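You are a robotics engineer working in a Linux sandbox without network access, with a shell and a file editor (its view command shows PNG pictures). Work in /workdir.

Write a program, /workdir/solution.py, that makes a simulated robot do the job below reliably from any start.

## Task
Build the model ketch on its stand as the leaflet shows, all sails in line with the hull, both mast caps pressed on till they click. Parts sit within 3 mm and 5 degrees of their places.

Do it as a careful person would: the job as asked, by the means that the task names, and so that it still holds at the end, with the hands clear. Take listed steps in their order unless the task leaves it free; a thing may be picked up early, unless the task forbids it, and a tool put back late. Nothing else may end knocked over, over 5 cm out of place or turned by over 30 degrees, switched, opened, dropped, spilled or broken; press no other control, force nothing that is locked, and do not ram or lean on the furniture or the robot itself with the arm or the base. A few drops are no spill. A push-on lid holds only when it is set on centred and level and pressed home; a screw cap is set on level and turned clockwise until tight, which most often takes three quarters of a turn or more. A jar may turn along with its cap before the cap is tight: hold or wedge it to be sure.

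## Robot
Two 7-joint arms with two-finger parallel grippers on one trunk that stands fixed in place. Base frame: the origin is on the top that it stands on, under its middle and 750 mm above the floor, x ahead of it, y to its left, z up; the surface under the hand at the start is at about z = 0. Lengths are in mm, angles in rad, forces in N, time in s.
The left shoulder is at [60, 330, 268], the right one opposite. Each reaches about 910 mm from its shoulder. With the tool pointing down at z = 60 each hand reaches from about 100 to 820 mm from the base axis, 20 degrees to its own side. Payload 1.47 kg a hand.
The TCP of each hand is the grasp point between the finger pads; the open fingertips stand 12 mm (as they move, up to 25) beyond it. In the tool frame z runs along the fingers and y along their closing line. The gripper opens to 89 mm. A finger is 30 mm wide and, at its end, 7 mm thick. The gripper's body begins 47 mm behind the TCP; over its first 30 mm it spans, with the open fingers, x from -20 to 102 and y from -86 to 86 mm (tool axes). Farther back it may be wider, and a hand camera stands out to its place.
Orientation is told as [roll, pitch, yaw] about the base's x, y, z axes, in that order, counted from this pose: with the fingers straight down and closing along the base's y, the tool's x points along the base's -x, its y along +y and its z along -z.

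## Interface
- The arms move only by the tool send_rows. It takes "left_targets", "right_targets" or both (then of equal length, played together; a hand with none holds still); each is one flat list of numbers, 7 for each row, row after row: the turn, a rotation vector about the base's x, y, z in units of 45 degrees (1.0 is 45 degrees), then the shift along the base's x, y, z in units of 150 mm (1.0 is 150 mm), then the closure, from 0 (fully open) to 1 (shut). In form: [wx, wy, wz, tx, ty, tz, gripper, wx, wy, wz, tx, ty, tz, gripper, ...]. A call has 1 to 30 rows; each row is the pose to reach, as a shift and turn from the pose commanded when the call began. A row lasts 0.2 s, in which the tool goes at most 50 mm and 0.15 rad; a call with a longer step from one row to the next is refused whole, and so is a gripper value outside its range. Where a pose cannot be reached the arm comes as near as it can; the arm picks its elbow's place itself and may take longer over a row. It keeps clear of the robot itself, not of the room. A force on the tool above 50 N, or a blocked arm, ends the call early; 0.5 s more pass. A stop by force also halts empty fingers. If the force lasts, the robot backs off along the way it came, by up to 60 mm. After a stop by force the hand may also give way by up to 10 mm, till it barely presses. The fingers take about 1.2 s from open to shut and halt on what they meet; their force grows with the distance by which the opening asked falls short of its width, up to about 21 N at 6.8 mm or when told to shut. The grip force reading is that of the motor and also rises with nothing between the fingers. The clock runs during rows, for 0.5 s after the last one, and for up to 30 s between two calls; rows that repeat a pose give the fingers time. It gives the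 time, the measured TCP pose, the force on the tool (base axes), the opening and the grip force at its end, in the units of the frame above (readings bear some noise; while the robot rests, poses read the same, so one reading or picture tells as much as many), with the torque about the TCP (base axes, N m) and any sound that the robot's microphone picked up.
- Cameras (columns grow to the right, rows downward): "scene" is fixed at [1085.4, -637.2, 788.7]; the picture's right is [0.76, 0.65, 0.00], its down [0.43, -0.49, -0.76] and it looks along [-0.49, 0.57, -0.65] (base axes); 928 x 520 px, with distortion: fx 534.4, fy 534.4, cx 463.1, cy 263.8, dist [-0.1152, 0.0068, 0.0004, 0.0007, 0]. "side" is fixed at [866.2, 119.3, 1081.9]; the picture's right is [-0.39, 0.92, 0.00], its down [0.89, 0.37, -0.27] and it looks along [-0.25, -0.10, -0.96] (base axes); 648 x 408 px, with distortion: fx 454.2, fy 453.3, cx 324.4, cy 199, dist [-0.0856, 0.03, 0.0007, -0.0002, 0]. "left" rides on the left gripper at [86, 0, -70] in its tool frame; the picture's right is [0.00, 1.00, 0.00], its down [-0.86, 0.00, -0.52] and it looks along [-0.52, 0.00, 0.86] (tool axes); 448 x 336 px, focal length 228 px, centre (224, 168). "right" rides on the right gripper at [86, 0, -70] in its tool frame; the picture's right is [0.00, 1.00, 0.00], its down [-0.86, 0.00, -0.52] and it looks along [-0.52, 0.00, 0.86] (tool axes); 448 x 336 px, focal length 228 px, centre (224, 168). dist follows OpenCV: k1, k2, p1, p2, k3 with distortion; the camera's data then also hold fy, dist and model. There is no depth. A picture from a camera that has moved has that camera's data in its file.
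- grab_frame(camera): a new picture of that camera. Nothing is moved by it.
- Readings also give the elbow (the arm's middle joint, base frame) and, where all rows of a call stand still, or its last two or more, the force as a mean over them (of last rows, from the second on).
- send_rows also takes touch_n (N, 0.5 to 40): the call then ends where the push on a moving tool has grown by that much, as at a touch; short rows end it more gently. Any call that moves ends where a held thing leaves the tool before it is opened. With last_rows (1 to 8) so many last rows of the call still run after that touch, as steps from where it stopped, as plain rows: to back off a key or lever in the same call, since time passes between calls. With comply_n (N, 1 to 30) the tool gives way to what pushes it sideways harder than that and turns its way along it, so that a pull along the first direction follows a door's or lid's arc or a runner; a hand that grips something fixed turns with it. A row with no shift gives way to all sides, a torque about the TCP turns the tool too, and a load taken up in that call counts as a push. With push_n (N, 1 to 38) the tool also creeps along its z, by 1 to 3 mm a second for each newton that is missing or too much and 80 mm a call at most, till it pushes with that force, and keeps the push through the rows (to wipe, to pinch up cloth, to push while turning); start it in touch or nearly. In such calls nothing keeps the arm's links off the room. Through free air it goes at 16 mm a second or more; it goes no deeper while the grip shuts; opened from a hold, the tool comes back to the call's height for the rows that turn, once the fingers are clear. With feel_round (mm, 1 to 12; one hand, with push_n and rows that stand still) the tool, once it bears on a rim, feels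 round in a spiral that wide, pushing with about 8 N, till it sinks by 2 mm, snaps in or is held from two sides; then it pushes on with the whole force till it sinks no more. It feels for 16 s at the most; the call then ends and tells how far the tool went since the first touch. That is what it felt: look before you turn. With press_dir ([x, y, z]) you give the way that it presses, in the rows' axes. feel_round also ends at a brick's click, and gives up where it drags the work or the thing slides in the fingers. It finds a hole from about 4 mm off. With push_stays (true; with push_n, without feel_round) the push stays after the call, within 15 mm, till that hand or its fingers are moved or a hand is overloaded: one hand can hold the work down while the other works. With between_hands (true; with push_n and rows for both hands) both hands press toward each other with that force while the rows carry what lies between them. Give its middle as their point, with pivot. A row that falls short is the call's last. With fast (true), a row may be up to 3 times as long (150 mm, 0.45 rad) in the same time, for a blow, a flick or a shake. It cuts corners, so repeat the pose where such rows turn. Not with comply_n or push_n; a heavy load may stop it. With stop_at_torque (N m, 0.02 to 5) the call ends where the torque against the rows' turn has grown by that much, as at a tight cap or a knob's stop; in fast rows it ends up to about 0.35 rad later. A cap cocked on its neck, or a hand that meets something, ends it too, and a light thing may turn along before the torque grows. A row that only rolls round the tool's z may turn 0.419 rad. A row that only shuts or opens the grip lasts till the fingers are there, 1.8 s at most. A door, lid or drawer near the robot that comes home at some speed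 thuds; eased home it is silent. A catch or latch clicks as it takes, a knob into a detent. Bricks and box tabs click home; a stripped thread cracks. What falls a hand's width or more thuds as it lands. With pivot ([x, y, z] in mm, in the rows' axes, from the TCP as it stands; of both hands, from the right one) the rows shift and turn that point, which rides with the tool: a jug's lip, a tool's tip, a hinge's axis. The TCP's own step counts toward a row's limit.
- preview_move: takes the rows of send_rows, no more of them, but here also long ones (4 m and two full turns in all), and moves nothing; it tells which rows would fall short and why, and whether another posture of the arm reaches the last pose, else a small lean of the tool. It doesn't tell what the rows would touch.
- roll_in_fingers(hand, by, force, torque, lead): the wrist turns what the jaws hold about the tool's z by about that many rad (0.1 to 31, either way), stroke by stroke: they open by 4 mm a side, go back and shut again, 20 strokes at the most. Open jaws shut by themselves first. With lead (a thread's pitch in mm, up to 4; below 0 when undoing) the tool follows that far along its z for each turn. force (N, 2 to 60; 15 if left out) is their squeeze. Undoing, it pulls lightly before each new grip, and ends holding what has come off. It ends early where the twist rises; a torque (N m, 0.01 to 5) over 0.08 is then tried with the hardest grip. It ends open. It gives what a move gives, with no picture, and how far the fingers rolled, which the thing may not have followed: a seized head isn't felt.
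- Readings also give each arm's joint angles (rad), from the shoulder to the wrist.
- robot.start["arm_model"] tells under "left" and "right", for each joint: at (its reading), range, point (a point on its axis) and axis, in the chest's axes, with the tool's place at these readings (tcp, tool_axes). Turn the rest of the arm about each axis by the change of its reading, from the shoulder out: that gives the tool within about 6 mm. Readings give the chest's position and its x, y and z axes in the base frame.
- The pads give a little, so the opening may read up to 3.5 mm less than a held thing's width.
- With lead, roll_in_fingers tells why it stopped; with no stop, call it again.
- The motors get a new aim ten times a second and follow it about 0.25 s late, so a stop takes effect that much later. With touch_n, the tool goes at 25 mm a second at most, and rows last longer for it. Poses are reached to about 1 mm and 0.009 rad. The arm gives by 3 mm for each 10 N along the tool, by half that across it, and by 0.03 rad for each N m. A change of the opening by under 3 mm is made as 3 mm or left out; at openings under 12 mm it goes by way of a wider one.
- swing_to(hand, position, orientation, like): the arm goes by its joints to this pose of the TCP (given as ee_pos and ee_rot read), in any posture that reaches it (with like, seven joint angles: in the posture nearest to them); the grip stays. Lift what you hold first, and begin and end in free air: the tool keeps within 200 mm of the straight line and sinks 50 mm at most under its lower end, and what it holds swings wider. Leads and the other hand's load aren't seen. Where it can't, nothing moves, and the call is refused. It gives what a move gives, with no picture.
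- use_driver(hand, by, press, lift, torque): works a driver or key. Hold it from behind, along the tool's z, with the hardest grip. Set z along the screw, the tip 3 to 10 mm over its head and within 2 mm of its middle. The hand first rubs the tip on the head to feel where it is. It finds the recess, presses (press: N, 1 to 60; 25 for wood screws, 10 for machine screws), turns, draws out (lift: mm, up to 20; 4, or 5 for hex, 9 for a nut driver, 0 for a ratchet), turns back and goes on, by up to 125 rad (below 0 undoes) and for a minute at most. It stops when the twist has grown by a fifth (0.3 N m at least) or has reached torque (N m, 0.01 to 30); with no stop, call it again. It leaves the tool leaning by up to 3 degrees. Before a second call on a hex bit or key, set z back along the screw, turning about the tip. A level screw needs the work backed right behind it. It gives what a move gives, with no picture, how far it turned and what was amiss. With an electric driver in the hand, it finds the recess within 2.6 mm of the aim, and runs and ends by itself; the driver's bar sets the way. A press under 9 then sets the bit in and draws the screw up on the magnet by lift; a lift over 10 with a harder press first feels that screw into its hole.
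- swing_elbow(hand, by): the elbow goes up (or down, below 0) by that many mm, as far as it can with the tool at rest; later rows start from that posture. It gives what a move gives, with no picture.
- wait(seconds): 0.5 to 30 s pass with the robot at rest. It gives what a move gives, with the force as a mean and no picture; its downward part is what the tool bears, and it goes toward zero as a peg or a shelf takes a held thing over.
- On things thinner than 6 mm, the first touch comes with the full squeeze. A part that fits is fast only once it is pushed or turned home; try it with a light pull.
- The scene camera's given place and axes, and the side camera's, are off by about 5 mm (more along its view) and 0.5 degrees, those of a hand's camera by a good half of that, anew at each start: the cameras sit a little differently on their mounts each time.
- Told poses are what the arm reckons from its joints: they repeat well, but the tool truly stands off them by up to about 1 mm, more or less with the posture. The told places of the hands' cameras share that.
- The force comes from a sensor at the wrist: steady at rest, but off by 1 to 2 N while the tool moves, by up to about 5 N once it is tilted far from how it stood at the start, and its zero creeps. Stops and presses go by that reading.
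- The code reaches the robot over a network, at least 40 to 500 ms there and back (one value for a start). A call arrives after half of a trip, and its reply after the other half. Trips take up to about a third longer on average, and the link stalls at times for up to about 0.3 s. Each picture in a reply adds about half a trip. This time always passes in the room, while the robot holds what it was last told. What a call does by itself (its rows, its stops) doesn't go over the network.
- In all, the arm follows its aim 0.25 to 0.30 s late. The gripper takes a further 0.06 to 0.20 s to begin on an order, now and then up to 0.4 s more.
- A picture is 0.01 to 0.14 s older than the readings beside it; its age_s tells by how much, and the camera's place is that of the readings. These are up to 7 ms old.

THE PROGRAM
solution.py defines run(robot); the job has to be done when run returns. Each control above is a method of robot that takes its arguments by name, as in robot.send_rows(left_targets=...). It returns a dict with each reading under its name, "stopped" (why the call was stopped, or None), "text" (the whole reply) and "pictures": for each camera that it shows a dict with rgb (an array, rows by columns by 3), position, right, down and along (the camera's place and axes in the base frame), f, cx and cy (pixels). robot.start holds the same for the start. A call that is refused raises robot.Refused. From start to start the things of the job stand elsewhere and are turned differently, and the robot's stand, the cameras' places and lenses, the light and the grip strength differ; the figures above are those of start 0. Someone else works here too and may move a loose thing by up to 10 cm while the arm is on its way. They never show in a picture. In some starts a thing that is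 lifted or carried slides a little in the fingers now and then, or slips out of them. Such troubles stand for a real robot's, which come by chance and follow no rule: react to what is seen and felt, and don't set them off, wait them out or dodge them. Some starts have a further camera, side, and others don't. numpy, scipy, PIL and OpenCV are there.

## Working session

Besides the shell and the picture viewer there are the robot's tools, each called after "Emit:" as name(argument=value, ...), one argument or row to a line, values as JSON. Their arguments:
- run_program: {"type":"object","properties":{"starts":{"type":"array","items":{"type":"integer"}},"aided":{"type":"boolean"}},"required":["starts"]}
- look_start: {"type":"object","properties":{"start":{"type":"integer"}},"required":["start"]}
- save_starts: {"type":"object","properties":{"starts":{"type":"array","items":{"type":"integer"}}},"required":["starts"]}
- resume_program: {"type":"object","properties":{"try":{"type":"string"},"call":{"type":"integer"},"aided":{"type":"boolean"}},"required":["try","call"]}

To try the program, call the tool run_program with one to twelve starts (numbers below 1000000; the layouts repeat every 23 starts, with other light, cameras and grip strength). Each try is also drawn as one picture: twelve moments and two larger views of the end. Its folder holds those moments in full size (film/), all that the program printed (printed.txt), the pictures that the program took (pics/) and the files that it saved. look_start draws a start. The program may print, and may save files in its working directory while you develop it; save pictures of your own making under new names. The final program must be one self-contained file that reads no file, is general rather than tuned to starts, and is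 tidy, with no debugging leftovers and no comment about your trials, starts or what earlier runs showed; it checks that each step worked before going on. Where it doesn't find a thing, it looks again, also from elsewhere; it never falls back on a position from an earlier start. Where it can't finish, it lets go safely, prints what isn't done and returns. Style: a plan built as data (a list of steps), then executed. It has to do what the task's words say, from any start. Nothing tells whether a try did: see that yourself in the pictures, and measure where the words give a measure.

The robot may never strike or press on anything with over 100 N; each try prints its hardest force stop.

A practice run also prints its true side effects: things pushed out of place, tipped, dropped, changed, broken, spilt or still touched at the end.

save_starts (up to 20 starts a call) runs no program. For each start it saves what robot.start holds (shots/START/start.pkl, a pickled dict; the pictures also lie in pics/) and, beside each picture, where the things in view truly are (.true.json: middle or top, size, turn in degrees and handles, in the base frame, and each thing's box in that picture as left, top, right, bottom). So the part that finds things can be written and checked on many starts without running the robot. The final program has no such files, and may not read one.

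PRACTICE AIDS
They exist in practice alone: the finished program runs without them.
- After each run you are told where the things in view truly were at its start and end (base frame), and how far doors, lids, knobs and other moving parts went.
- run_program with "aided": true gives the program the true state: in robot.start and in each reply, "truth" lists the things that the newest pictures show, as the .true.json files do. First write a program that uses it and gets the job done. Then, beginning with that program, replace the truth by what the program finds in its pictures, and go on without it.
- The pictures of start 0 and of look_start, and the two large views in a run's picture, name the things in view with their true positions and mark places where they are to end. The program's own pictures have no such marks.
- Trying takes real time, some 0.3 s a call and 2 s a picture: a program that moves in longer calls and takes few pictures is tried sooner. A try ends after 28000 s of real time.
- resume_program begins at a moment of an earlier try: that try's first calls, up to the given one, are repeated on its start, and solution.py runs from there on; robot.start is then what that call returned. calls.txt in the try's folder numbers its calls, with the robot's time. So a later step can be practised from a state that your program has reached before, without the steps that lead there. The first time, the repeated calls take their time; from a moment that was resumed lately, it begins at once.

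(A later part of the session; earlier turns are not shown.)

```bash
cd /workdir; cat dev/p7_find.py
```

```text
# ---------------------------------------------------------------- finding things

HOP = 7.0  # from how high a small part may be let go, if the fingers are in the way when it is turned over


def find_tray(view):
    tray = Body(None, TRAY)
    seeds = [shift(x, y, BOARD_HEIGHT) @ turn(EZ, a)
             for x in range(400, 701, 100) for y in range(-250, 251, 100) for a in range(70, 111, 2)]
    best = [pose for _, pose in sweep(tray, [view], (), seeds, (50, 50, 0), 1.7)[:4]]
    score = seek(tray, [view], (), best, (8, 8, 0), (5, 5, 0.5, 0.2, 0.2, 1), 4)
    note(f"tray {score:.2f} {tray.pose[:3, 3].round(1)}")
    return tray.pose


def find_leaflet(views, tray):
    leaflet = Body(None, LEAFLET)
    seeds = [tray @ shift(x, y, -BOARD_HEIGHT) @ turn(EZ, a)
             for x in (-100, 0, 100) for y in (150, 250) for a in range(-114, -65, 2)]
    best = [pose for _, pose in sweep(leaflet, views, (), seeds, (50, 50, 0), 1.4)[:4]]
    score = seek(leaflet, views, (), best, (8, 8, 0), (5, 5, 0.5, 0.2, 0.2, 1), 4)
    note(f"leaflet {score:.2f} {leaflet.pose[:3, 3].round(1)}")
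    return leaflet.pose


@cache
def rests_of(kind, tumbled):
    """The directions in a part's frame that may point down when it lies on a flat top. Untumbled, only round ones lie on their sides."""
    if kind.rests:
        return kind.rests
    corners = kind.shape.corners - kind.shape.centroid
    faces = ConvexHull(corners).equations
    likes = likes_of(kind)[:, :3, :3]
    rocked = unit(circle(0, 0, 7, 1, 12))
    found = []
    for *down, depth in faces[np.argsort(-faces[:, 3])]:
        steady = (apply(align(EZ, down), rocked) @ corners.T).max(1).min() > -depth
        if steady and depth > 2.5 * faces[:, 3].max() and all((likes @ down @ other).max() < 0.9 for other in found):
            found.append(np.array(down))
    return [rest for rest in found if tumbled or rest[2] < -0.99 or kind.symmetry == ROUND and rest[2] < 0.9]


def levelled(kind, pose):
    """The pose nearest to a given one in which a part can lie on a flat top."""
    downs = [(pose @ like)[:3, :3] @ rest for rest in rests_of(kind, True) for like in likes_of(kind)]
    return about(apply(pose, kind.shape.middle), align(min(downs, key=lambda down: down[2]), -EZ)) @ pose


def lowered(shape, pose, level):
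    return shift(z=level - apply(pose, shape.corners)[:, 2].min()) @ pose


def leaning(tray, shape, pose):
    """The poses in which a thing that lies level near the board's edge might lean on that edge instead."""
    middle = apply(pose, shape.middle)
    local = apply(inv(tray), middle) - BOARD.middle
    beyond = np.abs(local[:2]) - BOARD.size[:2] / 2
    out = tray[:3, beyond.argmax()] * np.sign(local[beyond.argmax()])
    if not -8 < beyond.max() < ((middle - apply(pose, shape.corners)) @ out).max() + 6:
        return []
    return [lowered(shape, about(middle, turn(np.cross(EZ, out), a)) @ pose, tray[2, 3] - BOARD_HEIGHT) for a in range(0, 50, 7)]


def recognise(part, views, blockers, tray, poses, reach):
    """Fits a loose part where it lies best, about one of the level poses. Gives its agreement."""
    levels = np.unique(ground(tray, apply(poses[0], part.shape.middle) + circle(0, 0, 0, reach + 6)))
    flat = [lowered(part.shape, pose, level) for pose in poses for level in levels]
    tilted = [other for pose in poses for other in leaning(tray, part.shape, pose)]
    found = [(seek(part, views, blockers, flat, (reach, reach, 0), (3, 3, 0.5, 0.7, 0.7, 4)), part.pose)]
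    if tilted:
        found.append((seek(part, views, blockers, tilted, (reach, reach, 0), (3, 3, 1, 4, 4, 4)) - 0.03, part.pose))
    if len(views) > 1:
        found.append((seek(part, views, blockers, [max(found, key=first)[1]], (3, 3, 6), (3, 3, 3, 6, 6, 4)) - 0.07, part.pose))
    score, part.pose = max(found, key=first)
    return score


def spun(part, pose, degrees):
    return [about(apply(pose, part.shape.middle), turn(EZ, a)) @ pose for a in degrees]


def strangeness(kind, pose, tints):
    """How much tints speak against a part that lies like this, on the scale of agreements."""
    under = np.clip(0.5 - pose[2, 2], 0, 1)
    tint = (1 - under, under) @ kind.tints
    spread = np.array([0.25, 0.05, 0.09]) + np.abs(tint) * (0, 0.15, 0.1) + np.ptp(kind.tints, axis=0) * under * (1.1 - under)
    return 0.03 * (((tints - tint) / spread) ** 2).sum(-1).clip(max=20)


def tint_of(body, views, blockers):
    """The mean tint of the pixels in which a body should show."""
    seen = [np.zeros((1, 3))]
    for view in views:
        points = apply(view.place(body), body.shape.skin[0])
        hidden = obscured(np.zeros(3), points, [*blockers, *fingers_of(view)], view.place)
        v, u = np.nonzero(view.cover([body]))
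        nearest = cKDTree(view.pixels(points)).query(np.c_[u, v])[1]
        seen.append(view.tints()[v, u][~hidden[nearest]])
    return np.concatenate(seen).mean(0)


class Chart:
    """The table as views show it from above, less what known bodies cover."""

    def __init__(self, views, known, centre, reach, pitch):
        self.spots = apply(centre, grid((*reach, 0), pitch)).reshape(2 * int(reach[1] / pitch) + 1, -1, 3)
        self.axes, self.pitch = centre[:3, :2], pitch
        self.layers = [(view, view.tints(), 1 - cv2.dilate(view.cover([*known, *fingers_of(view)]), np.ones((5, 5)))) for view in views]
        self.levels = {}

    def level(self, z):
        """The grain and the tints at a height."""
        if z not in self.levels:
            spots, total, weight = self.spots * (1, 1, 0) + EZ * z, 0, 0.02
            for view, tints, free in self.layers:
                pixels, rays = view.project(spots), view.pose[:3, 3] - spots
                steepness = unit(rays)[..., 2] ** 8 * (300 / rays[..., 2]) ** 2
                share = np.float32(view.sample(pixels, free) * view.inside(pixels) * steepness)[..., None]
                grain = cv2.GaussianBlur(grain_of(view.sample(pixels)), (0, 0), 0.8)
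                total, weight = total + np.dstack([grain, view.sample(pixels, tints)]) * share, weight + share
            self.levels[z] = cv2.split(total / weight)
        return self.levels[z]

    def match(self, kind, pose):
        """How well the chart shows a part that lies like this, for each spot under its middle."""
        shape, half = kind.shape, int(kind.shape.radius / self.pitch) + 2
        middle = apply(pose, shape.middle)

        def pixels(points):
            return (apply(pose, points) - middle) @ self.axes / self.pitch + half

        index = shape.outline(apply(inv(pose), middle + 400 * EZ))
        tangents = shape.tangents[index] @ pose[:3, :3].T @ self.axes
        lengths = np.linalg.norm(tangents, axis=1) * shape.lengths[index]
        if lengths.sum() < 20:
            return np.full(self.spots.shape[:2], -np.inf)
        edges = np.zeros((2 * half + 1, 2 * half + 1, 2), np.float32)
        np.add.at(edges, tuple(pixels(shape.points[index]).round().astype(int).T[::-1]),
                  -grain_across(unit(tangents)) * lengths[:, None] / (lengths.sum() + 20))
        face = paint(np.zeros(edges.shape[:2], np.float32), [pixels(solid.corners) for solid in shape.solids])
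        layers = self.level(4 * round(np.average(apply(pose, shape.points[index])[:, 2], weights=lengths) / 4))
        found = [cv2.filter2D(layer, -1, kernel, borderType=cv2.BORDER_CONSTANT)
                 for layer, kernel in zip(layers, [*cv2.split(edges), *[face / face.sum()] * 3])]
        return found[0] + found[1] - 0.5 * strangeness(kind, pose, np.dstack(found[2:]))

    def guesses(self, kind, rests, levels, count):
        """The likeliest poses of a part that lies at one of the levels."""
        shape = kind.shape
        poses = [lowered(shape, pose, level) for level in levels
                 for pose in postures(kind, np.zeros(3), rests, min(20, 130 * self.pitch / shape.radius))]
        best, which = np.full(self.spots.shape[:2], -np.inf), np.zeros(self.spots.shape[:2], int)
        for k, pose in enumerate(poses):
            scores = self.match(kind, pose)
            which[scores > best] = k
            best = np.maximum(best, scores)
        peaks = np.argwhere(best == cv2.dilate(best, np.ones((11, 11))))
        peaks = peaks[np.argsort(-best[tuple(peaks.T)])[:count]]
        return [(best[v, u], shift(*(self.spots[v, u] - apply(poses[which[v, u]], shape.middle))[:2]) @ poses[which[v, u]]) for v, u in peaks]


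class Swarm:
    """Finds a part that may lean at any angle: many poses close in on the pixels that have its tints and edges."""

    def __init__(self, kind, views, known, tray):
        self.shape, self.views, self.tray, self.dice = kind.shape, views, tray, np.random.default_rng()
        self.layers = []
        for view in views:
            tints, board = view.tints()[..., 1:], view.cover([Body(tray, BOARD)]) > 0
            free = 1 - cv2.dilate(view.cover([*known, *fingers_of(view)]), np.ones((3, 3)))
            table = np.median(tints[~board & (free > 0)], 0) if (free[~board] > 0).any() else 0
            strange = np.linalg.norm(tints - table * ~board[..., None], axis=2)
            unlike = np.linalg.norm(tints[:, :, None] - kind.tints[:, 1:], axis=3).min(2)
            self.layers.append(np.float32((strange - unlike) / (strange + unlike + 0.05) * free))

    def tinted(self, view, layer, points):
        """How much points, given in a camera's frame, show in the part's tints rather than in those of the ground."""
        pixels = view.pixels(points)
        return view.sample(pixels, layer) * view.inside(pixels)

    def scores(self, turns, middles, blur):
        shape, total = self.shape, 0
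        spots, normals = (np.float32(values) for values in (shape.facets[0] - shape.centroid, shape.facets[1]))
        edges = np.arange(0, len(shape.points), 1 + len(shape.points) // 150)
        points, tangents, sides = (np.float32(values[edges]) for values in (shape.points - shape.centroid, shape.tangents, shape.normals))
        for view, layer in zip(self.views, self.layers):
            axes = np.float32(turns.transpose(0, 2, 1) @ view.pose[:3, :3])
            places = np.float32(apply(inv(view.pose), middles))[:, None]
            eyes = np.float32(unit(-places @ axes.transpose(0, 2, 1))[:, 0])
            total += 2 * (self.tinted(view, layer, spots @ axes + places) * (eyes @ normals.T).clip(0)).mean(1)
            front, back = (eyes @ sides[:, k].T > 0 for k in (0, 1))
            pixels = view.pixels(points @ axes + places)
            along = view.pixels((points + tangents) @ axes + places) - pixels
            du, dv = along[..., 0], along[..., 1]
            lengths = np.hypot(du, dv) + 1e-6
            shown = ((front != back) | front & shape.sharp[edges]) * view.inside(pixels)
            grain = view.sample(pixels, view.grain(blur))
            support = (grain[..., 0] * (dv * dv - du * du) - grain[..., 1] * 2 * du * dv) / lengths
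            total += 0.5 * (support * shown).sum(1) / ((lengths * shown).sum(1) + 5)
        low = (turns[:, 2] @ spots.T).min(1) + middles[:, 2] - ground(self.tray, middles)
        return total / len(self.views) - 0.02 * (-3 - low).clip(0) - 0.002 * (low - 10).clip(0)

    def settle(self, middles):
        """The best pose that a swarm finds, starting with the part's centroid at the given points."""
        turns = Rotation.random(len(middles), self.dice).as_matrix()
        for step, blur, count in ((1, 3, 1200), (0.6, 3, 700), (0.35, 2, 400), (0.2, 1.5, 200), (0.1, 1.0, 100)):
            scores = self.scores(turns, middles, blur)
            for _ in range(10):
                sizes = step * self.dice.uniform(0.2, 1, (len(middles), 1))
                other_turns = Rotation.from_rotvec(self.dice.normal(0, 0.45, middles.shape) * sizes).as_matrix() @ turns
                other_middles = middles + self.dice.normal(0, 0.12 * self.shape.radius + 2, middles.shape) * sizes
                others = self.scores(other_turns, other_middles, blur)
                better = others > scores
                turns[better], middles[better], scores[better] = other_turns[better], other_middles[better], others[better]
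                best = np.argsort(-scores)[np.arange(count) % int(0.7 * count)]
                turns, middles, scores = turns[best], middles[best], scores[best]
        return shift(*middles[0]) @ turn(Rotation.from_matrix(turns[0]).as_rotvec()) @ shift(*-self.shape.centroid)

    def guesses(self, centre, reach, count):
        """Poses with the part's centroid in a box round a point. Each is begun away from where the earlier ones ended."""
        spots = centre + self.dice.uniform(-1, 1, (200, 300, 3)) * reach
        votes = sum(self.tinted(view, layer, apply(inv(view.pose), spots)) for view, layer in zip(self.views, self.layers)).ravel()
        spots = spots.reshape(-1, 3)
        votes[spots[:, 2] < ground(self.tray, spots)] = -np.inf
        for _ in range(count):
            pose = self.settle(self.dice.choice(spots[np.argsort(-votes)[:600]], 2000))
            votes -= 0.2 * len(self.views) * (np.linalg.norm(spots - apply(pose, self.shape.centroid), axis=1) < 0.5 * self.shape.radius)
            yield pose


def likeness(part, views, blockers):
    """How much the views speak for a part's being where it is believed to be. Its tint counts fully only if it stands loose."""
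    doubt = strangeness(part.kind, part.pose, tint_of(part, views, blockers)) * (1 if part.support == "ground" and not part.tumbled else 0.4)
    return agreement([(view, part) for view in views], blockers)[0] - doubt


def postures(kind, middle, rests, step):
    """The ways in which a part may lie with its middle at a point."""
    return [shift(*middle) @ turn(EZ, a) @ align(rest, -EZ) @ shift(*-kind.shape.middle) for rest in rests
            for a in np.arange(0, 360 / kind.symmetry if abs(rest[2]) > 0.99 else 360, step)]


def candidates(kind, tumbled, views, known, tray, centre, reach):
    """The places round a centre where a part of a kind may lie, with their likenesses, the best first."""
    part, rests, large, found = Part(None, kind.shape, kind=kind, tumbled=tumbled), rests_of(kind, tumbled), kind.large, []
    chart = Chart(views, known, centre, reach, 3.5 if large else 2)
    for _, guess in chart.guesses(kind, rests, np.unique(ground(tray, chart.spots)), 4 if large else 6):
        middle = apply(guess, kind.shape.middle)
        showing = sorted((view for view in views if view.shows(middle[None])[0]), key=lambda view: view.remoteness(middle))[:4]
        if showing:
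            poses = spun(part, guess, (-2, 0, 2, 178, 180, 182)) if large else postures(kind, middle, rests, 20)
            recognise(part, showing, known, tray, poses, 14 if large else 9)
            found.append((likeness(part, showing, known), part.pose))
    return sorted(found, key=first, reverse=True)


def lead_of_best(part, believed, views, blockers, tray):
    """Fits a loose part near a pose. Tells by how much that fit is better than one the other way round."""
    kind = part.kind
    if kind.large:
        poses = spun(part, levelled(kind, believed), range(-6, 7, 2))
    else:
        poses = postures(kind, apply(believed, kind.shape.middle), rests_of(kind, part.tumbled), 12)
    best = recognise(part, views, blockers, tray, poses, 7), part.pose
    axes = (EZ, *part.pose[:3, :2].T) if part.tumbled and not kind.rests else (EZ,)
    turned = [levelled(kind, about(apply(best[1], kind.shape.middle), turn(axis, 180)) @ best[1]) for axis in axes]
    turned = [pose for pose in turned if mismatch(kind, pose, best[1]) > 90]
    rival = (recognise(part, views, blockers, tray, turned, 5), part.pose) if turned else (0, None)
    part.pose = max(best, rival, key=first)[1]
    note(f"    lead {best[0]:.2f} {rival[0]:.2f}")
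    return abs(best[0] - rival[0])


def free_places(part, rest, tray, bodies, shoulders):
    """Poses in which a part could be set down on one of its sides, on the board or before it; roomy and near ones first."""
    kind, shape, ranked = part.kind, part.shape, []
    things = cKDTree(Room(tray, bodies).points[:, :2])
    spots = apply(tray, grid((470, 286, 0), 26) + (15, 96, 0))
    spots = spots[(spots[:, 0] > 280) & ((np.abs(apply(inv(tray), spots)[:, :2]) > (280, 0)).all(1) | (ground(tray, spots) > 1))]
    spots[:, 2] = ground(tray, spots)
    distances = np.linalg.norm((spots[:, None] - shoulders)[..., :2], axis=2)
    reach = (np.abs(distances.min(1) - 430) / 80) ** 2 + np.linalg.norm(spots - middle_of(part), axis=1) / 250
    for pose in postures(kind, np.zeros(3), [rest], 30):
        pose = lowered(shape, turn(EZ, heading(tray)) @ pose, 0)
        shadow = np.unique(np.round(apply(pose, shape.skin[0])[:, :2] / 10), axis=0) * 10
        gaps = things.query(spots[:, None, :2] + shadow, distance_upper_bound=50)[0].min(1)
        costs = np.where(gaps > 16, reach + ((50 - gaps).clip(0) / 15) ** 2, np.inf)
        for _ in range(5):
            k = costs.argmin()
            ranked.append((costs[k], shift(*spots[k]) @ pose))
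            costs[np.linalg.norm(spots - spots[k], axis=1) < 120] = np.inf
    return [pose for cost, pose in sorted(ranked, key=first)[:36] if cost < np.inf]


def toppling(part, pose):
    """A pose just above a given one from which a part falls into that. It leans toward the way the part lies now."""
    axis = np.cross(pose[:3, :3] @ part.pose[2, :3], EZ)
    leans = [about(apply(pose, part.shape.centroid), turn(axis, a)) @ pose for a in range(0, 60, 3)]
    lows = np.array([apply(lean, part.shape.corners)[:, 2].min() for lean in leans])
    return lowered(part.shape, leans[int(0.6 * lows.argmin())], lows[0] + HOP)
```

```bash
cd /workdir; cat dev/p8_job.py
```

```text
# ---------------------------------------------------------------- the plan

@dataclass
class Step:
    """What is to be done with a part; for a fit, also what it goes onto and where on that."""
    action: str
    part: str
    parent: str = None
    seat: tuple = None


PLAN = [
    Step("fit", "red hull", "stand", (0, 0, 29.5)),
    Step("fit", "blue hull", "red hull", (0, 0, 46.8)),
    Step("fit", "rudder", "blue hull", (-143, 0, -2)),
    Step("fit", "bowsprit", "blue hull", (120, 0, 4.2)),
    Step("fit", "cask", "blue hull", (-29, 0, 0)),
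    Step("fit", "hatch", "blue hull", (76, 0, 0)),
    Step("fit", "dinghy", "blue hull", (13, 0, 0)),
    Step("fit", "cabin", "blue hull", (-62, 0, 0)),
    Step("fit", "lifebuoy", "cabin", (0, 0, 19.4)),
    Step("fit", "short mast", "blue hull", (-95, 0, 0)),
    Step("fit", "long mast", "blue hull", (50, 0, 0)),
    Step("fit", "small sail", "short mast", (0, 0, 24)),
    Step("fit", "large sail", "long mast", (0, 0, 24)),
    Step("fit", "topsail", "long mast", (0, 0, 118)),
    Step("fit", "foresail", "blue hull", (103, 0, 0)),
    Step("fit", "mizzen cap", "short mast", (0, 0, 108)),
    Step("press", "mizzen cap"),
    Step("fit", "main cap", "long mast", (0, 0, 184)),
    Step("press", "main cap"),
    *[Step("check", name) for name in ("rudder", "bowsprit", "cask", "hatch", "dinghy", "cabin", "lifebuoy", "foresail")],
    Step("trim", "small sail"),
    Step("trim", "topsail"),
    Step("trim", "large sail"),
]
TRIES = 7


# ---------------------------------------------------------------- the workplace: what is where, moving and looking

HOME_HEIGHT = 340.0
SURVEY = ((-330, 40), (-350, -150), (-120, -170), (-100, 20), (130, 20), (130, -170), (370, -150), (350, 40))
SEEN = 0.25  # the likeness from which a part counts as seen


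@dataclass(eq=False)
class Part(Body):
    kind: Kind = None
    parent: Body = None
    seat: np.ndarray = None
    support: str = "ground"  # or "holder" or "seat"; None while it is held, or it is not known where it fell
    perch: float = 0.0  # how far above the board the top is that it lies on, if that is the stand's or a hull's
    tumbled: bool = False  # whether it may lie any way up
    handy: bool = False  # whether it lies so that one move will take it to its seat
    built: bool = False
    clicks: int = 0  # how many had been heard when it was last taken
    misses: list = field(default_factory=list)  # tool poses with which it could not be taken


def swivelled(pose, degrees):
    return [pose @ turn(EZ, a) for a in degrees]


def middle_of(body):
    return apply(body.pose, body.shape.middle)


class Workplace:
    def __init__(self, robot):
        self.robot = robot
        self.arms = [Arm(robot, side) for side in ("left", "right")]
        self.greys = {arm.side: np.array([4.8, 0.05, 0.12]) for arm in self.arms}
        self.stand, self.board, self.holders, self.leaflet = (
            Body(None, shape, name) for shape, name in
            ((STAND, "stand"), (BOARD, "board"), (HOLDERS, "holders"), (LEAFLET, "leaflet")))
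        self.parts = {}
        for step in PLAN:
            if step.action == "fit":
                kind = KINDS[step.part]
                self.parts[step.part] = Part(None, kind.shape, step.part, kind=kind, seat=shift(*step.seat),
                                             parent=self.parts.get(step.parent, self.stand))

    def other(self, arm):
        return self.arms[arm is self.arms[0]]

    def clicks(self):
        return sum(arm.clicks for arm in self.arms)

    def bodies(self, *but):
        """All that stands in a known place."""
        known = [self.stand, self.holders, self.leaflet, *[part for part in self.parts.values() if part.support]]
        return [body for body in known if body.pose is not None and body not in but]

    def room(self, arm, bodies=None):
        """What an arm has to keep clear of, once the other one is at home."""
        return Room(self.board.pose, [*(self.bodies() if bodies is None else bodies), Body(self.home(self.other(arm)), PALM)])

    def goal(self, part):
        """Where a part belongs. On a mast it follows the mast's lean, but stays in line with the hull."""
        parent = part.parent
        if parent is not self.stand and not parent.built:
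            return self.goal(parent) @ part.seat
        pose = parent.pose
        if parent is not self.stand and parent.kind.symmetry == ROUND:
            keel = parent.parent.pose
            pose = shift(*pose[:3, 3] - keel[:3, 3]) @ about(keel[:3, 3], align(keel[:3, 2], pose[:3, 2])) @ keel
        return pose @ part.seat

    def level(self, body):
        """The height at which the stand, or a part on it, belongs."""
        return BOARD_HEIGHT if body is self.stand else self.level(body.parent) + body.seat[2, 3]

    def riders(self, body):
        built = [part for part in self.parts.values() if part.built and part.parent is body]
        return built + [rider for part in built for rider in self.riders(part)]

    def hulls(self, *but):
        """The hulls that are on the stand, the lower one first."""
        return [part for part in self.parts.values() if part.shape in (RED_HULL, BLUE_HULL) and part.support == "seat" and part not in but]

    @staticmethod
    def home(arm):
        side = np.sign(arm.shoulder[1])
        return shift(390, 420 * side, HOME_HEIGHT) @ turn(EZ, 90 * side) @ TOOL_DOWN

    def away(self, arm):
        return gap(arm.pose, self.home(arm))[0] > 20

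    def move(self, arm, goal, opening=None):
        """Brings a hand to a pose, once the other one is at home."""
        other = self.other(arm)
        if self.away(other):
            self.travel(other, self.home(other))
        self.travel(arm, goal, opening)

    def travel(self, arm, goal, opening=None):
        """Brings a hand to a pose by a free way. The fingers take their new opening where nothing is between or beside them."""
        other = self.other(arm)
        load = [Body(other.pose @ other.held.pose, other.held.shape)] if other.held else []
        room = Room(self.board.pose, self.bodies() + hand_bodies(other.pose, other.opening) + load)
        if opening is not None and abs(opening - arm.opening) > 2:
            widths = np.linspace(arm.opening, opening, 8)
            roomy = (pose for pose in (arm.pose, goal) if min(room.hand_clearance(pose, width) for width in widths) > 3)
            self.travel(arm, next(roomy, self.home(arm)))
            arm.grip(opening)
        if max(gap(arm.pose, goal)) < 0.5:
            return
        for poses in route(arm, goal, room):
            stopped = arm.travel(poses[1:-1:2] + poses[-1:])
            if stopped:
                raise Setback(f"stopped on the way: {stopped}")
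        if gap(arm.pose, goal)[0] > 3 and (arm.follow([goal]) or gap(arm.pose, goal)[0] > 3):
            raise NoWay("the arm falls short")

    def look(self, arm):
        view = arm.look()
        view.balance(self.board.pose, self.bodies(), self.greys[arm.side])
        self.greys[arm.side] = view.grey
        return view

    def look_at(self, body, distance, earlier=(), arms=None, opening=80):
        """Takes a picture of a body from a free place with a clear view, away from the earlier views."""
        target, blockers, found = middle_of(body), self.bodies(body), []
        sample = apply(body.pose, body.shape.skin[0][::max(1, len(body.shape.skin[0]) // 40)])
        for arm in arms or self.arms:
            poses, costs = viewpoints(arm, target, distance, [view.pose[:3, 3] for view in earlier])
            costs += self.away(self.other(arm)) + np.linalg.norm(target - arm.shoulder) / 100
            room, best = self.room(arm), np.inf
            for k in np.argsort(costs):
                if costs[k] >= best:
                    break
                if (all(room.hand_clearance(poses[k], width) >= 12 for width in (FULL_OPENING, 20))
                        and room.arm_clearance(arm.shoulder, poses[k:k + 1]) > 10):
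                    cost = costs[k] + 8 * obscured((poses[k] @ arm.mount.pose)[:3, 3], sample, blockers).mean()
                    found.append((cost, arm, poses[k]))
                    best = min(best, cost + 1)
        for _, arm, pose in sorted(found, key=first)[:6]:
            with suppress(NoWay):
                self.move(arm, pose, opening)
                return self.look(arm)
        raise Setback(f"no view of the {body.name}")

    def inspect(self, body, count=2, views=(), arms=None):
        """Close views of a body: the given ones and new ones, up to a count."""
        views = list(views)
        while len(views) < count:
            views.append(self.look_at(body, 135 + 0.8 * body.shape.radius, views, arms))
        return views

    def survey(self, centre, reach, distance, views=()):
        """Views that together show the table round a centre: the given ones, and new ones for what they lack."""
        views, spots = list(views), apply(centre, grid((*reach, 0), 30))
        spots = spots[~obscured(centre[:3, 3] + 5000 * EZ, spots, self.bodies())]
        for k in itertools.count():
            if not len(spots):
                return views
            if k == len(views):
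                crowd = (np.linalg.norm(spots[:, None] - spots, axis=2) < 0.45 * distance).sum(1)
                spot = spots[crowd.argmax()]
                spots = spots[np.linalg.norm(spots - spot, axis=1) > 50]
                views.append(self.look_at(Body(shift(*spot), CAP, "table"), distance))
            spots = spots[~views[k].shows(spots, 1.6 * distance, self.bodies())]

    # ---- getting ready

    def get_ready(self):
        """Finds the tray and the leaflet, calibrates the hands' cameras and finds the loose parts."""
        for arm in self.arms:
            arm.follow([shift(z=max(0, HOME_HEIGHT - arm.pose[2, 3])) @ arm.pose])
            arm.travel(leg(arm.shoulder, arm.pose, self.home(arm), arm.wind)[0][::-2][::-1])
        picture = self.robot.grab_frame(camera="scene")["pictures"]["scene"]
        overview = View(picture, Body(camera_pose(picture)))
        self.set_board(find_tray(overview))
        self.stand.pose = self.board.pose
        self.leaflet.pose = find_leaflet([overview], self.board.pose)
        views = [self.look_at(Body(self.board.pose @ shift(*spot), CAP, "tray"), 330, opening=opening)
                 for spot, opening in zip(SURVEY, itertools.cycle((30, 55, FULL_OPENING, 70)))]
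        for arm in self.arms:
            self.fit_fingers(arm, [arm.first_view, *views])
        tray = Body(self.board.pose, TRAY)
        track(tray, views, (), (5, 5, 1, 0.1, 0.1, 1), (25, 25, 0), [(0, 0, a) for a in (-1, 0, 1)])
        self.set_board(tray.pose)
        self.stand.pose = self.board.pose
        self.find_stand(views)
        views += self.calibrate(views)
        fit([(view, self.board) for view in views], {self.board: (2, 2, 0.3, 0, 0, 0.3)}, self.bodies(), (3, 2, 2))
        self.set_board(self.board.pose)
        note(f"board from stand {(inv(self.stand.pose) @ self.board.pose)[:2, 3].round(1)} {heading(inv(self.stand.pose) @ self.board.pose):.2f}")
        fit([(overview, self.board), (overview, self.stand)], {overview.mount: (8, 8, 8, 0.7, 0.7, 0.7)}, (), (10, 8, 6, 4, 3, 2))
        self.leaflet.pose = find_leaflet([overview], self.board.pose)
        self.find_parts(views)

    def set_board(self, pose):
        """Takes the board to lie flat on the table at a pose, with the parts that come in holders in them."""
        self.board.pose = self.holders.pose = flat(pose, BOARD_HEIGHT)
        for part in self.parts.values():
            if part.kind.holder is not None:
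                part.pose, part.support = self.board.pose @ part.kind.holder, "holder"

    @staticmethod
    def fit_fingers(arm, views):
        """Corrects the camera's place on the hand by where it sees the fingers."""
        terms = [(view, finger) for view in views if view.side == arm.side for finger in fingers_of(view)]
        for reach, step, blur in ((8, 1.0, 1.5), (1.6, 0.4, 0)):
            shifts = grid([reach] * 3, step)
            arm.mount.pose = shift(*-shifts[agreement(terms, (), shifts, blur).argmax()]) @ arm.mount.pose
        fit(terms, {arm.mount: (2, 2, 2, 0.3, 0.3, 0.3)}, reaches=(3, 2, 2))

    def calibrate(self, earlier):
        """Fits each camera's mount from views all round the stand, and brings both arms to agree on where that is."""
        stands, taken = [], []
        for arm in self.arms:
            taken += self.inspect(self.stand, 4, arms=[arm])
            views = [view for view in [arm.first_view, *earlier, *taken] if view.side == arm.side]
            stand = Body(self.stand.pose, STAND)
            terms = [(view, body) for view in views for body in [stand, *fingers_of(view)]]
            fit(terms, {stand: (2, 2, 1, 0.1, 0.1, 0.5), arm.mount: (1, 1, 1, 0.35, 0.35, 0.35)}, self.bodies(self.stand), (5, 4, 3, 2, 2))
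            stands.append(stand.pose)
        self.stand.pose = flat(between(*stands, 0.5), BOARD_HEIGHT)
        for arm, stand in zip(self.arms, stands):
            arm.offset = (self.stand.pose - stand)[:3, 3]
            arm.pose = arm.aim = shift(*arm.offset) @ arm.pose
            note(f"offset {arm.offset.round(1)}")
        return taken

    # ---- finding parts

    def find_parts(self, views):
        """Finds the loose parts: the hulls first, then the small ones, each where it is likeliest."""
        centre, reach = self.board.pose @ shift(0, -80), (480, 170)
        views = self.survey(centre, reach, 330, views)
        for large in (True, False):
            missing = [part for part in self.parts.values() if part.pose is None and part.kind.large == large]
            offers = [(score, kind, pose) for kind in dict.fromkeys(part.kind for part in missing)
                      for score, pose in candidates(kind, False, views, self.bodies(), self.board.pose, centre, np.add(reach, 50))]
            for score, kind, pose in sorted(offers, key=first, reverse=True):
                part = next((part for part in missing if part.kind is kind and part.pose is None), None)
                clear = all(other.shape.distance(apply(inv(other.pose) @ pose, kind.shape.skin[0])) > -3 for other in self.bodies())
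                if part and clear and score > SEEN:
                    part.pose = pose
                    note(f"found {part.name} {score:.2f}", part)
        for part in self.parts.values():
            if part.pose is None:
                self.search(part)

    def locate(self, part):
        """Looks closely at a part and fits it; searches for it if it is not plainly where it was."""
        score = -np.inf if part.pose is None or part.support is None else self.examine(part)
        if score < (part.kind.sure if part.support == "ground" else SEEN):
            self.search(part, score)

    def search(self, part, score=-np.inf):
        """Looks for a part: in its holder or its seat if it was last near these, round that place, and then everywhere.

        score: its likeness where it is believed to be. The longer the search, the less of a likeness will do.
        """
        tray, kind = self.board.pose, part.kind
        found = [(score if part.support == "ground" else -np.inf, replace(part))]
        rounds = [(tray @ shift(0, -40), (540, 210), distance, [], share) for distance, share in ((330, 0.7), (220, 0.6))]
        part.tumbled, part.support, part.handy = part.tumbled or part.support != "ground", None, False
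        if part.pose is not None:
            last = middle_of(part)
            for support, pose in (("seat", self.goal(part)), ("holder", None if kind.holder is None else tray @ kind.holder)):
                guess = replace(part, pose=pose, support=support)
                if pose is not None and np.linalg.norm((middle_of(guess) - last)[:2]) < 40 and self.examine(guess) > 0.83 * kind.sure:
                    part.pose, part.support = guess.pose, support
                    return
            pile = [self.stand, *self.hulls()]
            tops = [(under[-1].pose @ shift(z=under[-1].shape.solids[0].corners[:, 2].max() + 1), (140, 30), 200, under, 0.9)
                    for under in (pile, pile[:1])[:len(pile)]]
            by_stand = np.abs(apply(inv(self.stand.pose), last)[:2] / (220, 100)).max() < 1
            wider = [*tops, rounds[0]] if by_stand else [rounds[0], *tops]
            rounds = [(shift(*last[:2], BOARD_HEIGHT), (150, 150), 300, [], 0.8), *wider, rounds[1]]
        for centre, reach, distance, under, share in rounds:
            views, perch = self.survey(centre, reach, distance), centre[2, 3] - 1 - BOARD_HEIGHT if under else 0.0
            offers = candidates(kind, part.tumbled, views, self.bodies(*under), shift(z=perch) @ tray, centre, np.add(reach, 30))
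            note(f"  search {part.name} {len(views)} views perch {perch:.0f} {[round(float(score), 2) for score, _ in offers]}")
            for score, pose in offers[:3]:
                if score > (0.2 if under else 0.1) and max(found, key=first)[0] < kind.sure:
                    guess = replace(part, pose=pose, support="ground", perch=perch)
                    found.append((self.examine(guess), guess))
            score, guess = max(found, key=first)
            if score > share * kind.sure:
                part.pose, part.support, part.perch = guess.pose, "ground", guess.perch
                return
            part.tumbled = True
        raise Setback(f"the {part.name} is nowhere to be seen")

    def examine(self, part, views=()):
        """Fits a part in close views, near where it is believed to be. Gives its likeness."""
        views = self.inspect(part, 2, views)
        if part.support == "holder":
            track(part, views, self.bodies(part), RESTING, (6, 6, 0), [(0, 0, a) for a in range(-32, 33, 4)])
        elif part.support == "seat":
            self.fit_seat(part, views)
            self.fit_seated(part, views)
        else:
            believed, floor = part.pose, shift(z=part.perch) @ self.board.pose
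            while lead_of_best(part, believed, views, self.bodies(part), floor) < 0.05 and len(views) < 5:
                views = self.inspect(part, len(views) + 1, views)
        score = likeness(part, views, self.bodies(part))
        note(f"  examined {part.name} {part.support} {len(views)} views {score:.2f} ({agreement([(v, part) for v in views], self.bodies(part))[0]:.2f})", part)
        return score

    def displace(self, body, pose):
        """Gives a body a new pose; all that is built on it goes along."""
        for rider in self.riders(body):
            rider.pose = pose @ inv(body.pose) @ rider.pose
        body.pose = pose

    def fit_seat(self, part, views):
        """Fits what a part goes onto, a mast with the sleeves on it. Tells whether the newest view shows that it has moved."""
        parent, before = part.parent, part.parent.pose
        sails = [sail for sail in {*self.parts.values(), part} if sail.parent is parent and sail.support == "seat" and sail.kind.swivels]
        sleeves = [Solid((sail.shape.solids[0].corners + sail.seat[:3, 3]).reshape(2, -1, 3)) for sail in sails]
        sheets = [Body(sail.pose, Shape(*sail.shape.solids[1:])) for sail in sails]
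        twin = Body(before, Shape(*parent.shape.solids, *sleeves) if sails else parent.shape, pivot=parent.pivot)
        blockers = self.bodies(parent, *sails) + sheets + [arm.held for arm in self.arms if arm.held]
        if sum(view.support(twin, STILL, blockers, 0)[1] for view in views) < 60:
            return False
        if parent.pivot:
            spread, reach = (0.7, 0.7, 0.7, 1, 1, 0), (0, 0, 0)
            turns = [(a, b, 0) for a in range(-2, 3) for b in range(-2, 3)]
        else:
            spread, reach, turns = (1, 1, 0.3, 0.4, 0.1, 0.3), (8, 8, 0), [(0, 0, a) for a in range(-3, 4)]
            twin.pose = flat(before, self.level(parent))
        score, pose = track(twin, views, blockers, spread, reach, turns), twin.pose
        newest = agreement([(views[-1], twin)], blockers)[0]
        alone = track(twin, views[-1:], blockers, spread, reach, turns) if len(views) > 1 else 0
        moved = alone > max(0.35, newest + 0.15) and np.linalg.norm(apply(twin.pose, part.seat[:3, 3]) - apply(pose, part.seat[:3, 3])) > 2
        if moved or score > (0.2 if parent.pivot else 0.3):
            self.displace(parent, twin.pose if moved else pose)
        elif not parent.pivot:
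            raise Setback(f"the {parent.name} is not where it was")
        note(f"    seat {score:.2f} {newest:.2f} {alone:.2f} {'MOVED' * int(moved)} moved {(apply(parent.pose, part.seat[:3, 3]) - apply(before, part.seat[:3, 3])).round(1)} {np.degrees(rotvec(parent.pose @ inv(before))).round(1)}")
        return moved

    def find_stand(self, views=()):
        """Looks whether the stand has been pushed, by the uppermost hull on it. All that is built has then gone along."""
        top = [self.stand, *self.hulls()][-1]
        views = self.inspect(top, 2, views, [arm for arm in self.arms if not arm.held])
        twin = Body(flat(top.pose, self.level(top)), top.shape)
        turns = [(0, 0, a) for a in np.arange(-30, 31, 1.5)]
        score = track(twin, views, self.bodies(top), (2, 2, 0.3, 0, 0, 0.5), (110, 110, 0), turns)
        note(f"  review {top.name} {score:.2f} {np.round(gap(twin.pose, top.pose), 1)}")
        if score > 0.3:
            self.displace(self.stand, flat(twin.pose, BOARD_HEIGHT))
            self.displace(top, twin.pose)
        elif top is not self.stand and not top.built:
            top.support = None
            self.find_stand()

    def fit_seated(self, part, views):
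        """Fits a part that was let go in its seat, from where it belongs and from where it was let go."""
        goal = self.goal(part)
        like = min(goal @ likes_of(part.kind), key=lambda pose: gap(pose, part.pose)[1])
        turns = [(0, 0, a) for a in range(-30, 31, 2)] if part.kind.swivels else [(0, 0, 0), *np.r_[np.eye(3), -np.eye(3)] * 3]
        found = []
        for part.pose, doubt in ((like, 0), (part.pose, 0.02)):
            found.append((track(part, views, self.bodies(part), (1, 1, 1, 1.5, 1.5, 2), (4, 4, 4), turns) - doubt, part.pose))
        part.pose = max(found, key=first)[1]
```

```bash
cd /workdir; sed -n 1,250p dev/p9_do.py
```

```text
# ---------------------------------------------------------------- the job

PROBES = np.array([(r * np.cos(a), r * np.sin(a)) for r, n in ((1.5, 4), (2.8, 8)) for a in np.arange(n) * 2 * np.pi / n])


class Job(Workplace):

    # ---- choosing how to move a part

    def foreseen(self, part):
        """What will stand round a part when its turn has come."""
        earlier = [p for p in itertools.takewhile(lambda p: p is not part, self.parts.values()) if not p.built]
        return self.bodies(part, *earlier) + [Body(self.goal(p), p.shape) for p in earlier]

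    def stations(self, part, bodies, pose, travel, spares):
        return [Station(arm, self.room(arm, bodies), part, pose, travel, spares) for arm in self.arms]

    @staticmethod
    def way_out(part):
        """The shift that takes a part clear of its support."""
        if part.support == "seat":
            return drawing(part.kind, part.pose, part.kind.entry + 3)
        return EZ * (20 + part.kind.draw * (part.support == "holder"))

    def arrivals(self, part):
        goal = self.goal(part)
        stations = self.stations(part, self.foreseen(part), goal, drawing(part.kind, goal, part.kind.entry + 3), LEAVING)
        for station in stations:
            station.costs[(skews_of(part.kind) > 0) | makeshifts_of(part.kind)] = np.inf
        return stations

    def ends(self, part):
        return self.stations(part, self.foreseen(part), part.pose, self.way_out(part), TAKING), self.arrivals(part)

    def direct(self, part):
        return plan_transfer(*self.ends(part), HARD)

    def relay(self, part):
        return plan_relay(*self.ends(part))

    def stopover(self, part, limit):
        """A free place on the board from which a part is easier to fit: the whole cost, the transfer to it and its pose."""
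        now, later = self.bodies(part), self.foreseen(part)
        takes, arrivals = self.stations(part, now, part.pose, self.way_out(part), TAKING), self.arrivals(part)
        bounds = [plan_transfer(ends, ends, limit) for ends in (takes, arrivals)]
        if None in bounds:
            return None
        found, enough = [], sum(bound.cost for bound in bounds) + 10
        for rest in sorted(rests_of(part.kind, part.tumbled), key=lambda rest: rest[2]):
            for pose in free_places(part, rest, self.board.pose, now + later, [arm.shoulder for arm in self.arms]):
                for release in [pose, toppling(part, pose)] if part.tumbled and not part.kind.large else [pose]:
                    there = plan_transfer(takes, self.stations(part, now, release, 20 * EZ, LEAVING), limit)
                    if there:
                        onward = plan_transfer(self.stations(part, later, pose, 20 * EZ, TAKING), arrivals, limit)
                        if onward or limit == HARD:
                            found.append((there.cost + (onward.cost if onward else 2 * HARD), there, release))
                            enough += 0.5 if onward else 10
                        break
                if found and min(found, key=first)[0] < enough:
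                    break
            if found:
                note(f"  stopovers {[round(float(f[0])) for f in found]} enough {enough:.0f}")
                return min(found, key=first)
        return None

    def make_handy(self, part):
        """Moves a part to a better place if it would be hard to take to its seat from where it lies."""
        for _ in range(3):
            direct = part.support and not part.tumbled and self.direct(part)
            if not direct or direct.cost > EASY:
                self.locate(part)
                direct = self.direct(part)
            note(f"  handy? {part.name} {direct and round(float(direct.cost))}")
            stopover = None if direct and direct.cost <= EASY else self.stopover(part, direct.cost - 4 if direct else HARD)
            if not stopover or stopover[0] > 2 * HARD:
                part.handy = bool(direct or self.relay(part))
                if part.handy or not stopover:
                    return
            _, transfer, pose = stopover
            self.take(part, transfer)
            self.lay(transfer.arm, pose @ transfer.last, 20 * EZ, "ground")

    # ---- handling

    def grasp(self, part, transfer, blockers):
        """Lines a hand that hovers before a part up by eye, and shuts it on the part. Gives the part's pose in the hand."""
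        arm, pinch, believed = transfer.arm, transfer.pinch, part.pose
        spread = (1, 1, 0.2, 0.4, 0.4, 0.7) if part.support else (1.5, 1.5, 1.5, 1, 1, 1)
        hover, reach = self.look(arm), 25 if part.kind.large and part.support == "ground" else 3
        track(part, [hover], blockers, spread, (reach, reach, 0))
        score = likeness(part, [hover], blockers)
        note(f"    hover {score:.2f}", part)
        if score < part.kind.sure * (0.6 if part.kind.large else 0.35) or gap(believed, part.pose)[0] > 6:
            raise Setback(f"the {part.name} is not where it was")
        tool = part.pose @ transfer.grasp
        arm.follow([tool @ shift(z=-finger_tip(pinch.width) - 20)])
        if arm.follow([tool], touch_n=5) and gap(arm.pose, tool)[0] > 2:
            raise Setback(f"the fingers met something beside the {part.name}")
        if self.room(arm).bounds(apply(tool, hand_corners(pinch.width))) < 1.5:
            arm.follow([shift(z=-3) @ tool], step=0.7, touch_n=1.5)
        fit([(hover, part), (self.look(arm), part)], {part: spread}, blockers, (3, 2, 2))
        arm.grip(0)
        note(f"    gripped {arm.opening} force {arm.force}")
        if abs(arm.opening - pinch.width) > 2.5 + 0.05 * pinch.width or arm.opening < 1:
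            arm.grip(transfer.opening)
            raise Setback(f"the grip missed the {part.name}")
        held = inv(arm.pose) @ part.pose
        point, across = apply(held, pinch.point), held[:3, :3] @ pinch.across
        return shift(y=-point[1]) @ about(point, align(across, EY * np.sign(across[1]))) @ held

    def hold(self, arm, part, pose, source):
        """Notes that a hand holds a part at a pose, and how that looks."""
        part.pose, part.carrier, part.support, part.handy, part.built = pose, arm.side, None, False, False
        arm.held, arm.source, part.misses, part.clicks = part, source, [], self.clicks()
        arm.hold = pose, self.look(arm)

    def take(self, part, transfer):
        arm, part.pose = transfer.arm, part.pose @ transfer.first
        tool = part.pose @ transfer.grasp
        note(f"  take {part.name} {arm.side} cost {transfer.cost:.1f} tilt {angle(tool[:3, 2], -EZ):.0f} grasp {transfer.grasp[:3, 3].round(1)} z {transfer.grasp[:3, 2].round(2)} x {transfer.grasp[:3, 0].round(2)} open {transfer.opening}")
        part.misses.append(tool)
        self.move(arm, tool @ shift(z=-BACK_OFF), transfer.opening)
        held, way_out = self.grasp(part, transfer, self.bodies(part)), self.way_out(part)
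        self.hold(arm, part, held, (part.pose, way_out, part.support))
        arm.follow([shift(*way_out) @ arm.aim], step=12)
        self.check_hold(arm)

    def hand_over(self, transfer, meeting):
        """Holds a part out at a pose, and takes it over with the other hand."""
        taker, giver = transfer.arm, self.other(transfer.arm)
        part, holder = giver.held, giver.held.kind.holder
        note(f"  hand over {part.name} to {taker.side} at {meeting[:3, 3].round()} cost {transfer.cost:.1f} grasp {transfer.grasp[:3, 3].round(1)} z {transfer.grasp[:3, 2].round(2)}")
        self.move(giver, meeting @ inv(part.pose))
        self.check_hold(giver)
        offered = replace(part, pose=giver.pose @ part.pose, carrier=None)
        self.travel(taker, offered.pose @ transfer.grasp @ shift(z=-BACK_OFF), transfer.opening)
        held = self.grasp(offered, transfer, self.bodies() + hand_bodies(giver.pose, giver.opening))
        giver.held = None
        self.hold(taker, part, held, holder is not None and (self.board.pose @ holder, EZ * (20 + part.kind.draw), "holder"))
        giver.grip(max(14, giver.opening + 9))
        giver.back_off()
        self.check_hold(taker)

    def check_hold(self, arm, insist=True):
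        """Looks whether the part has slid in the fingers, and fits it there. insist: a large one has to be made out."""
        view, blockers, part = self.look(arm), self.bodies(), arm.held
        part.pose, earlier = arm.hold
        before = anchor = part.pose

        def scores():
            return np.array([agreement([(v, part)], blockers)[0] for v in (view, earlier)])

        if part.kind.swivels:
            seek(part, [view], blockers, swivelled(before, range(-8, 9)), (0, 0, 0), HELD, 2)
        else:
            fit([(view, part)], {part: HELD}, blockers, (3, 2, 2))
        near, unmoved = part.pose, scores()
        sideways = part.kind.large  # of a small part, one view does not tell how far off it is
        poses = [about(14 * EZ if sideways else middle_of(part), turn(EY, a)) @ near for a in (-16, -8, -4, 0, 4, 8, 16)]
        seek(part, [view], blockers, poses, (8 * sideways, 0, 8), (0.3 + 2 * sideways, 0.3, 2, 0.8, 3, 0.8), 2)
        gain = scores() - unmoved
        slid = gain[0] > 0.1 and gain[0] - gain[1] > 0.22 and unmoved[0] + gain[0] > 0.3
        if slid:
            arm.hold = part.pose, view
        else:
            part.pose = near
        score, near = scores()[0], part.pose
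        if part.kind.large and score < 0.7 * part.kind.sure:
            poses = [turn(EX, a) @ turn(EY, b) @ before for a in range(-24, 25, 4) for b in range(-32, 33, 4)]
            wide = seek(part, [view], blockers, poses, (10, 5, 12), (3, 2, 3, 4, 4, 3), 8, 2)
            note(f"    wide {score:.2f} {wide:.2f}")
            arm.hold = (part.pose, view) if wide > max(score + 0.1, 0.3) else (near, earlier)
            part.pose = arm.hold[0]
            if insist and wide < 0.9 * part.kind.sure:
                raise Setback(f"the {part.name} cannot be made out in the hand")
        d = part.pose @ inv(anchor)
        note(f"    held {unmoved.round(2)} gain {gain.round(2)} {'SLID' * int(slid)} opening {arm.opening} moved {(middle_of(part) - apply(anchor, part.shape.middle)).round(1)} {np.degrees(rotvec(d)).round(1)} force {arm.force}")
        return view

    def beside(self, arm, pose):
        """A free pose to one side of a given one, or else above it, from which the camera sees past what the hand holds."""
        room = self.room(arm)
        wide = 20 + arm.held.shape.size[1] * 0.7
        for rise, aside in itertools.product((10, 30, 60), (wide, -wide)):
            other = shift(z=rise) @ pose @ shift(y=aside)
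            if (min(room.hand_clearance(other, arm.opening), room.clearance(other @ arm.held.pose, arm.held.shape)) > 8
                    and Posture(arm.shoulder, other).possible() and room.arm_clearance(arm.shoulder, other[None]) > 5):
                return other
        return shift(z=30) @ pose

    @staticmethod
    def feed(arm, tool, way, entry):
        """Feeds what the hand holds to a pose along a way. It gives way to the sides, and feels round where it is stopped.

        entry: how far before that pose the part meets its seat. Tells whether it went in.
        """
        arm.settle()
        free, aside, left = arm.force, np.zeros(3), (tool - arm.aim)[:3, 3] @ way
        probes, stops = iter(PROBES @ align(EZ, way)[:3, :2].T), []
        against = touched = 0
        for _ in range(80):
            step = 2.0 if left > entry - 5 or left < 5 or touched or against > 0.8 else min(16, left - 3)
            touched = arm.follow([shift(*aside - way * (left - step)) @ tool], **({"touch_n": 3} if step > 3 else {}))
            against = (free - arm.force) @ way
            across = arm.force - free + against * way
            sideways = np.linalg.norm(across)
            left = (tool - arm.pose)[:3, 3] @ way
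            if sideways > 0.5 or against > 0.5 or left < 0:
                note(f"      left {left:.1f} against {against:.1f} across {across.round(1)} aside {aside.round(1)} {arm.reply['stopped'] and 'stop'}")
            if left < -2.5:
                return True
            if against <= arm.held.kind.firm:
                aside += unit(across) * np.clip(0.5 * sideways - 0.15, 0, 0.7)
                continue
            stops.append(left)
            inside = left < max(entry, *stops) - 2.5
            if left < 1.5 or not entry or inside and (sideways < 0.8 or len(stops) > 5):
                return True
            if len(stops) > 12 or np.linalg.norm(aside) > 5:
                return inside
            steered = sideways > 0.3 + 0.12 * against
            aside = aside + (0.4 if inside else 0.9) * unit(across) if steered else next(probes)
            left += 1 if steered else 2 + 0.3 * against
            lifted = shift(*-way * (left - (tool - arm.aim)[:3, 3] @ way)) @ arm.aim
            arm.follow([lifted, lifted, shift(*aside - way * left) @ tool])
        return False

    @staticmethod
    def release(arm, way, support):
        arm.follow([shift(*-way * 0.3) @ arm.aim])
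        arm.let_loose().support = support
        arm.grip(max(14, arm.opening + 9))
        arm.back_off()

    def lay(self, arm, pose, travel, support):
        """Sets the held part down at a pose, from which the given shift would take it out again."""
        way, entry, part = -unit(travel), round(max(0, np.linalg.norm(travel) - 20)), arm.held
        above = shift(*travel + 25 * EZ * (part.kind.large and not entry))
        self.move(arm, above @ pose @ inv(part.pose))
        self.check_hold(arm, insist=False)
        tool = pose @ inv(part.pose)
        arm.follow([above @ tool])
        arm.follow([shift(*-way * (entry + 12)) @ tool], touch_n=3)
        if not self.feed(arm, tool, way, entry):
            arm.follow([above @ tool], step=8)
            raise Setback(f"the {part.name} cannot be put back")
        part.perch = 0.0 if apply(pose, part.shape.corners)[:, 2].min() < BOARD_HEIGHT + 5 else part.perch
        self.release(arm, way, support)
```

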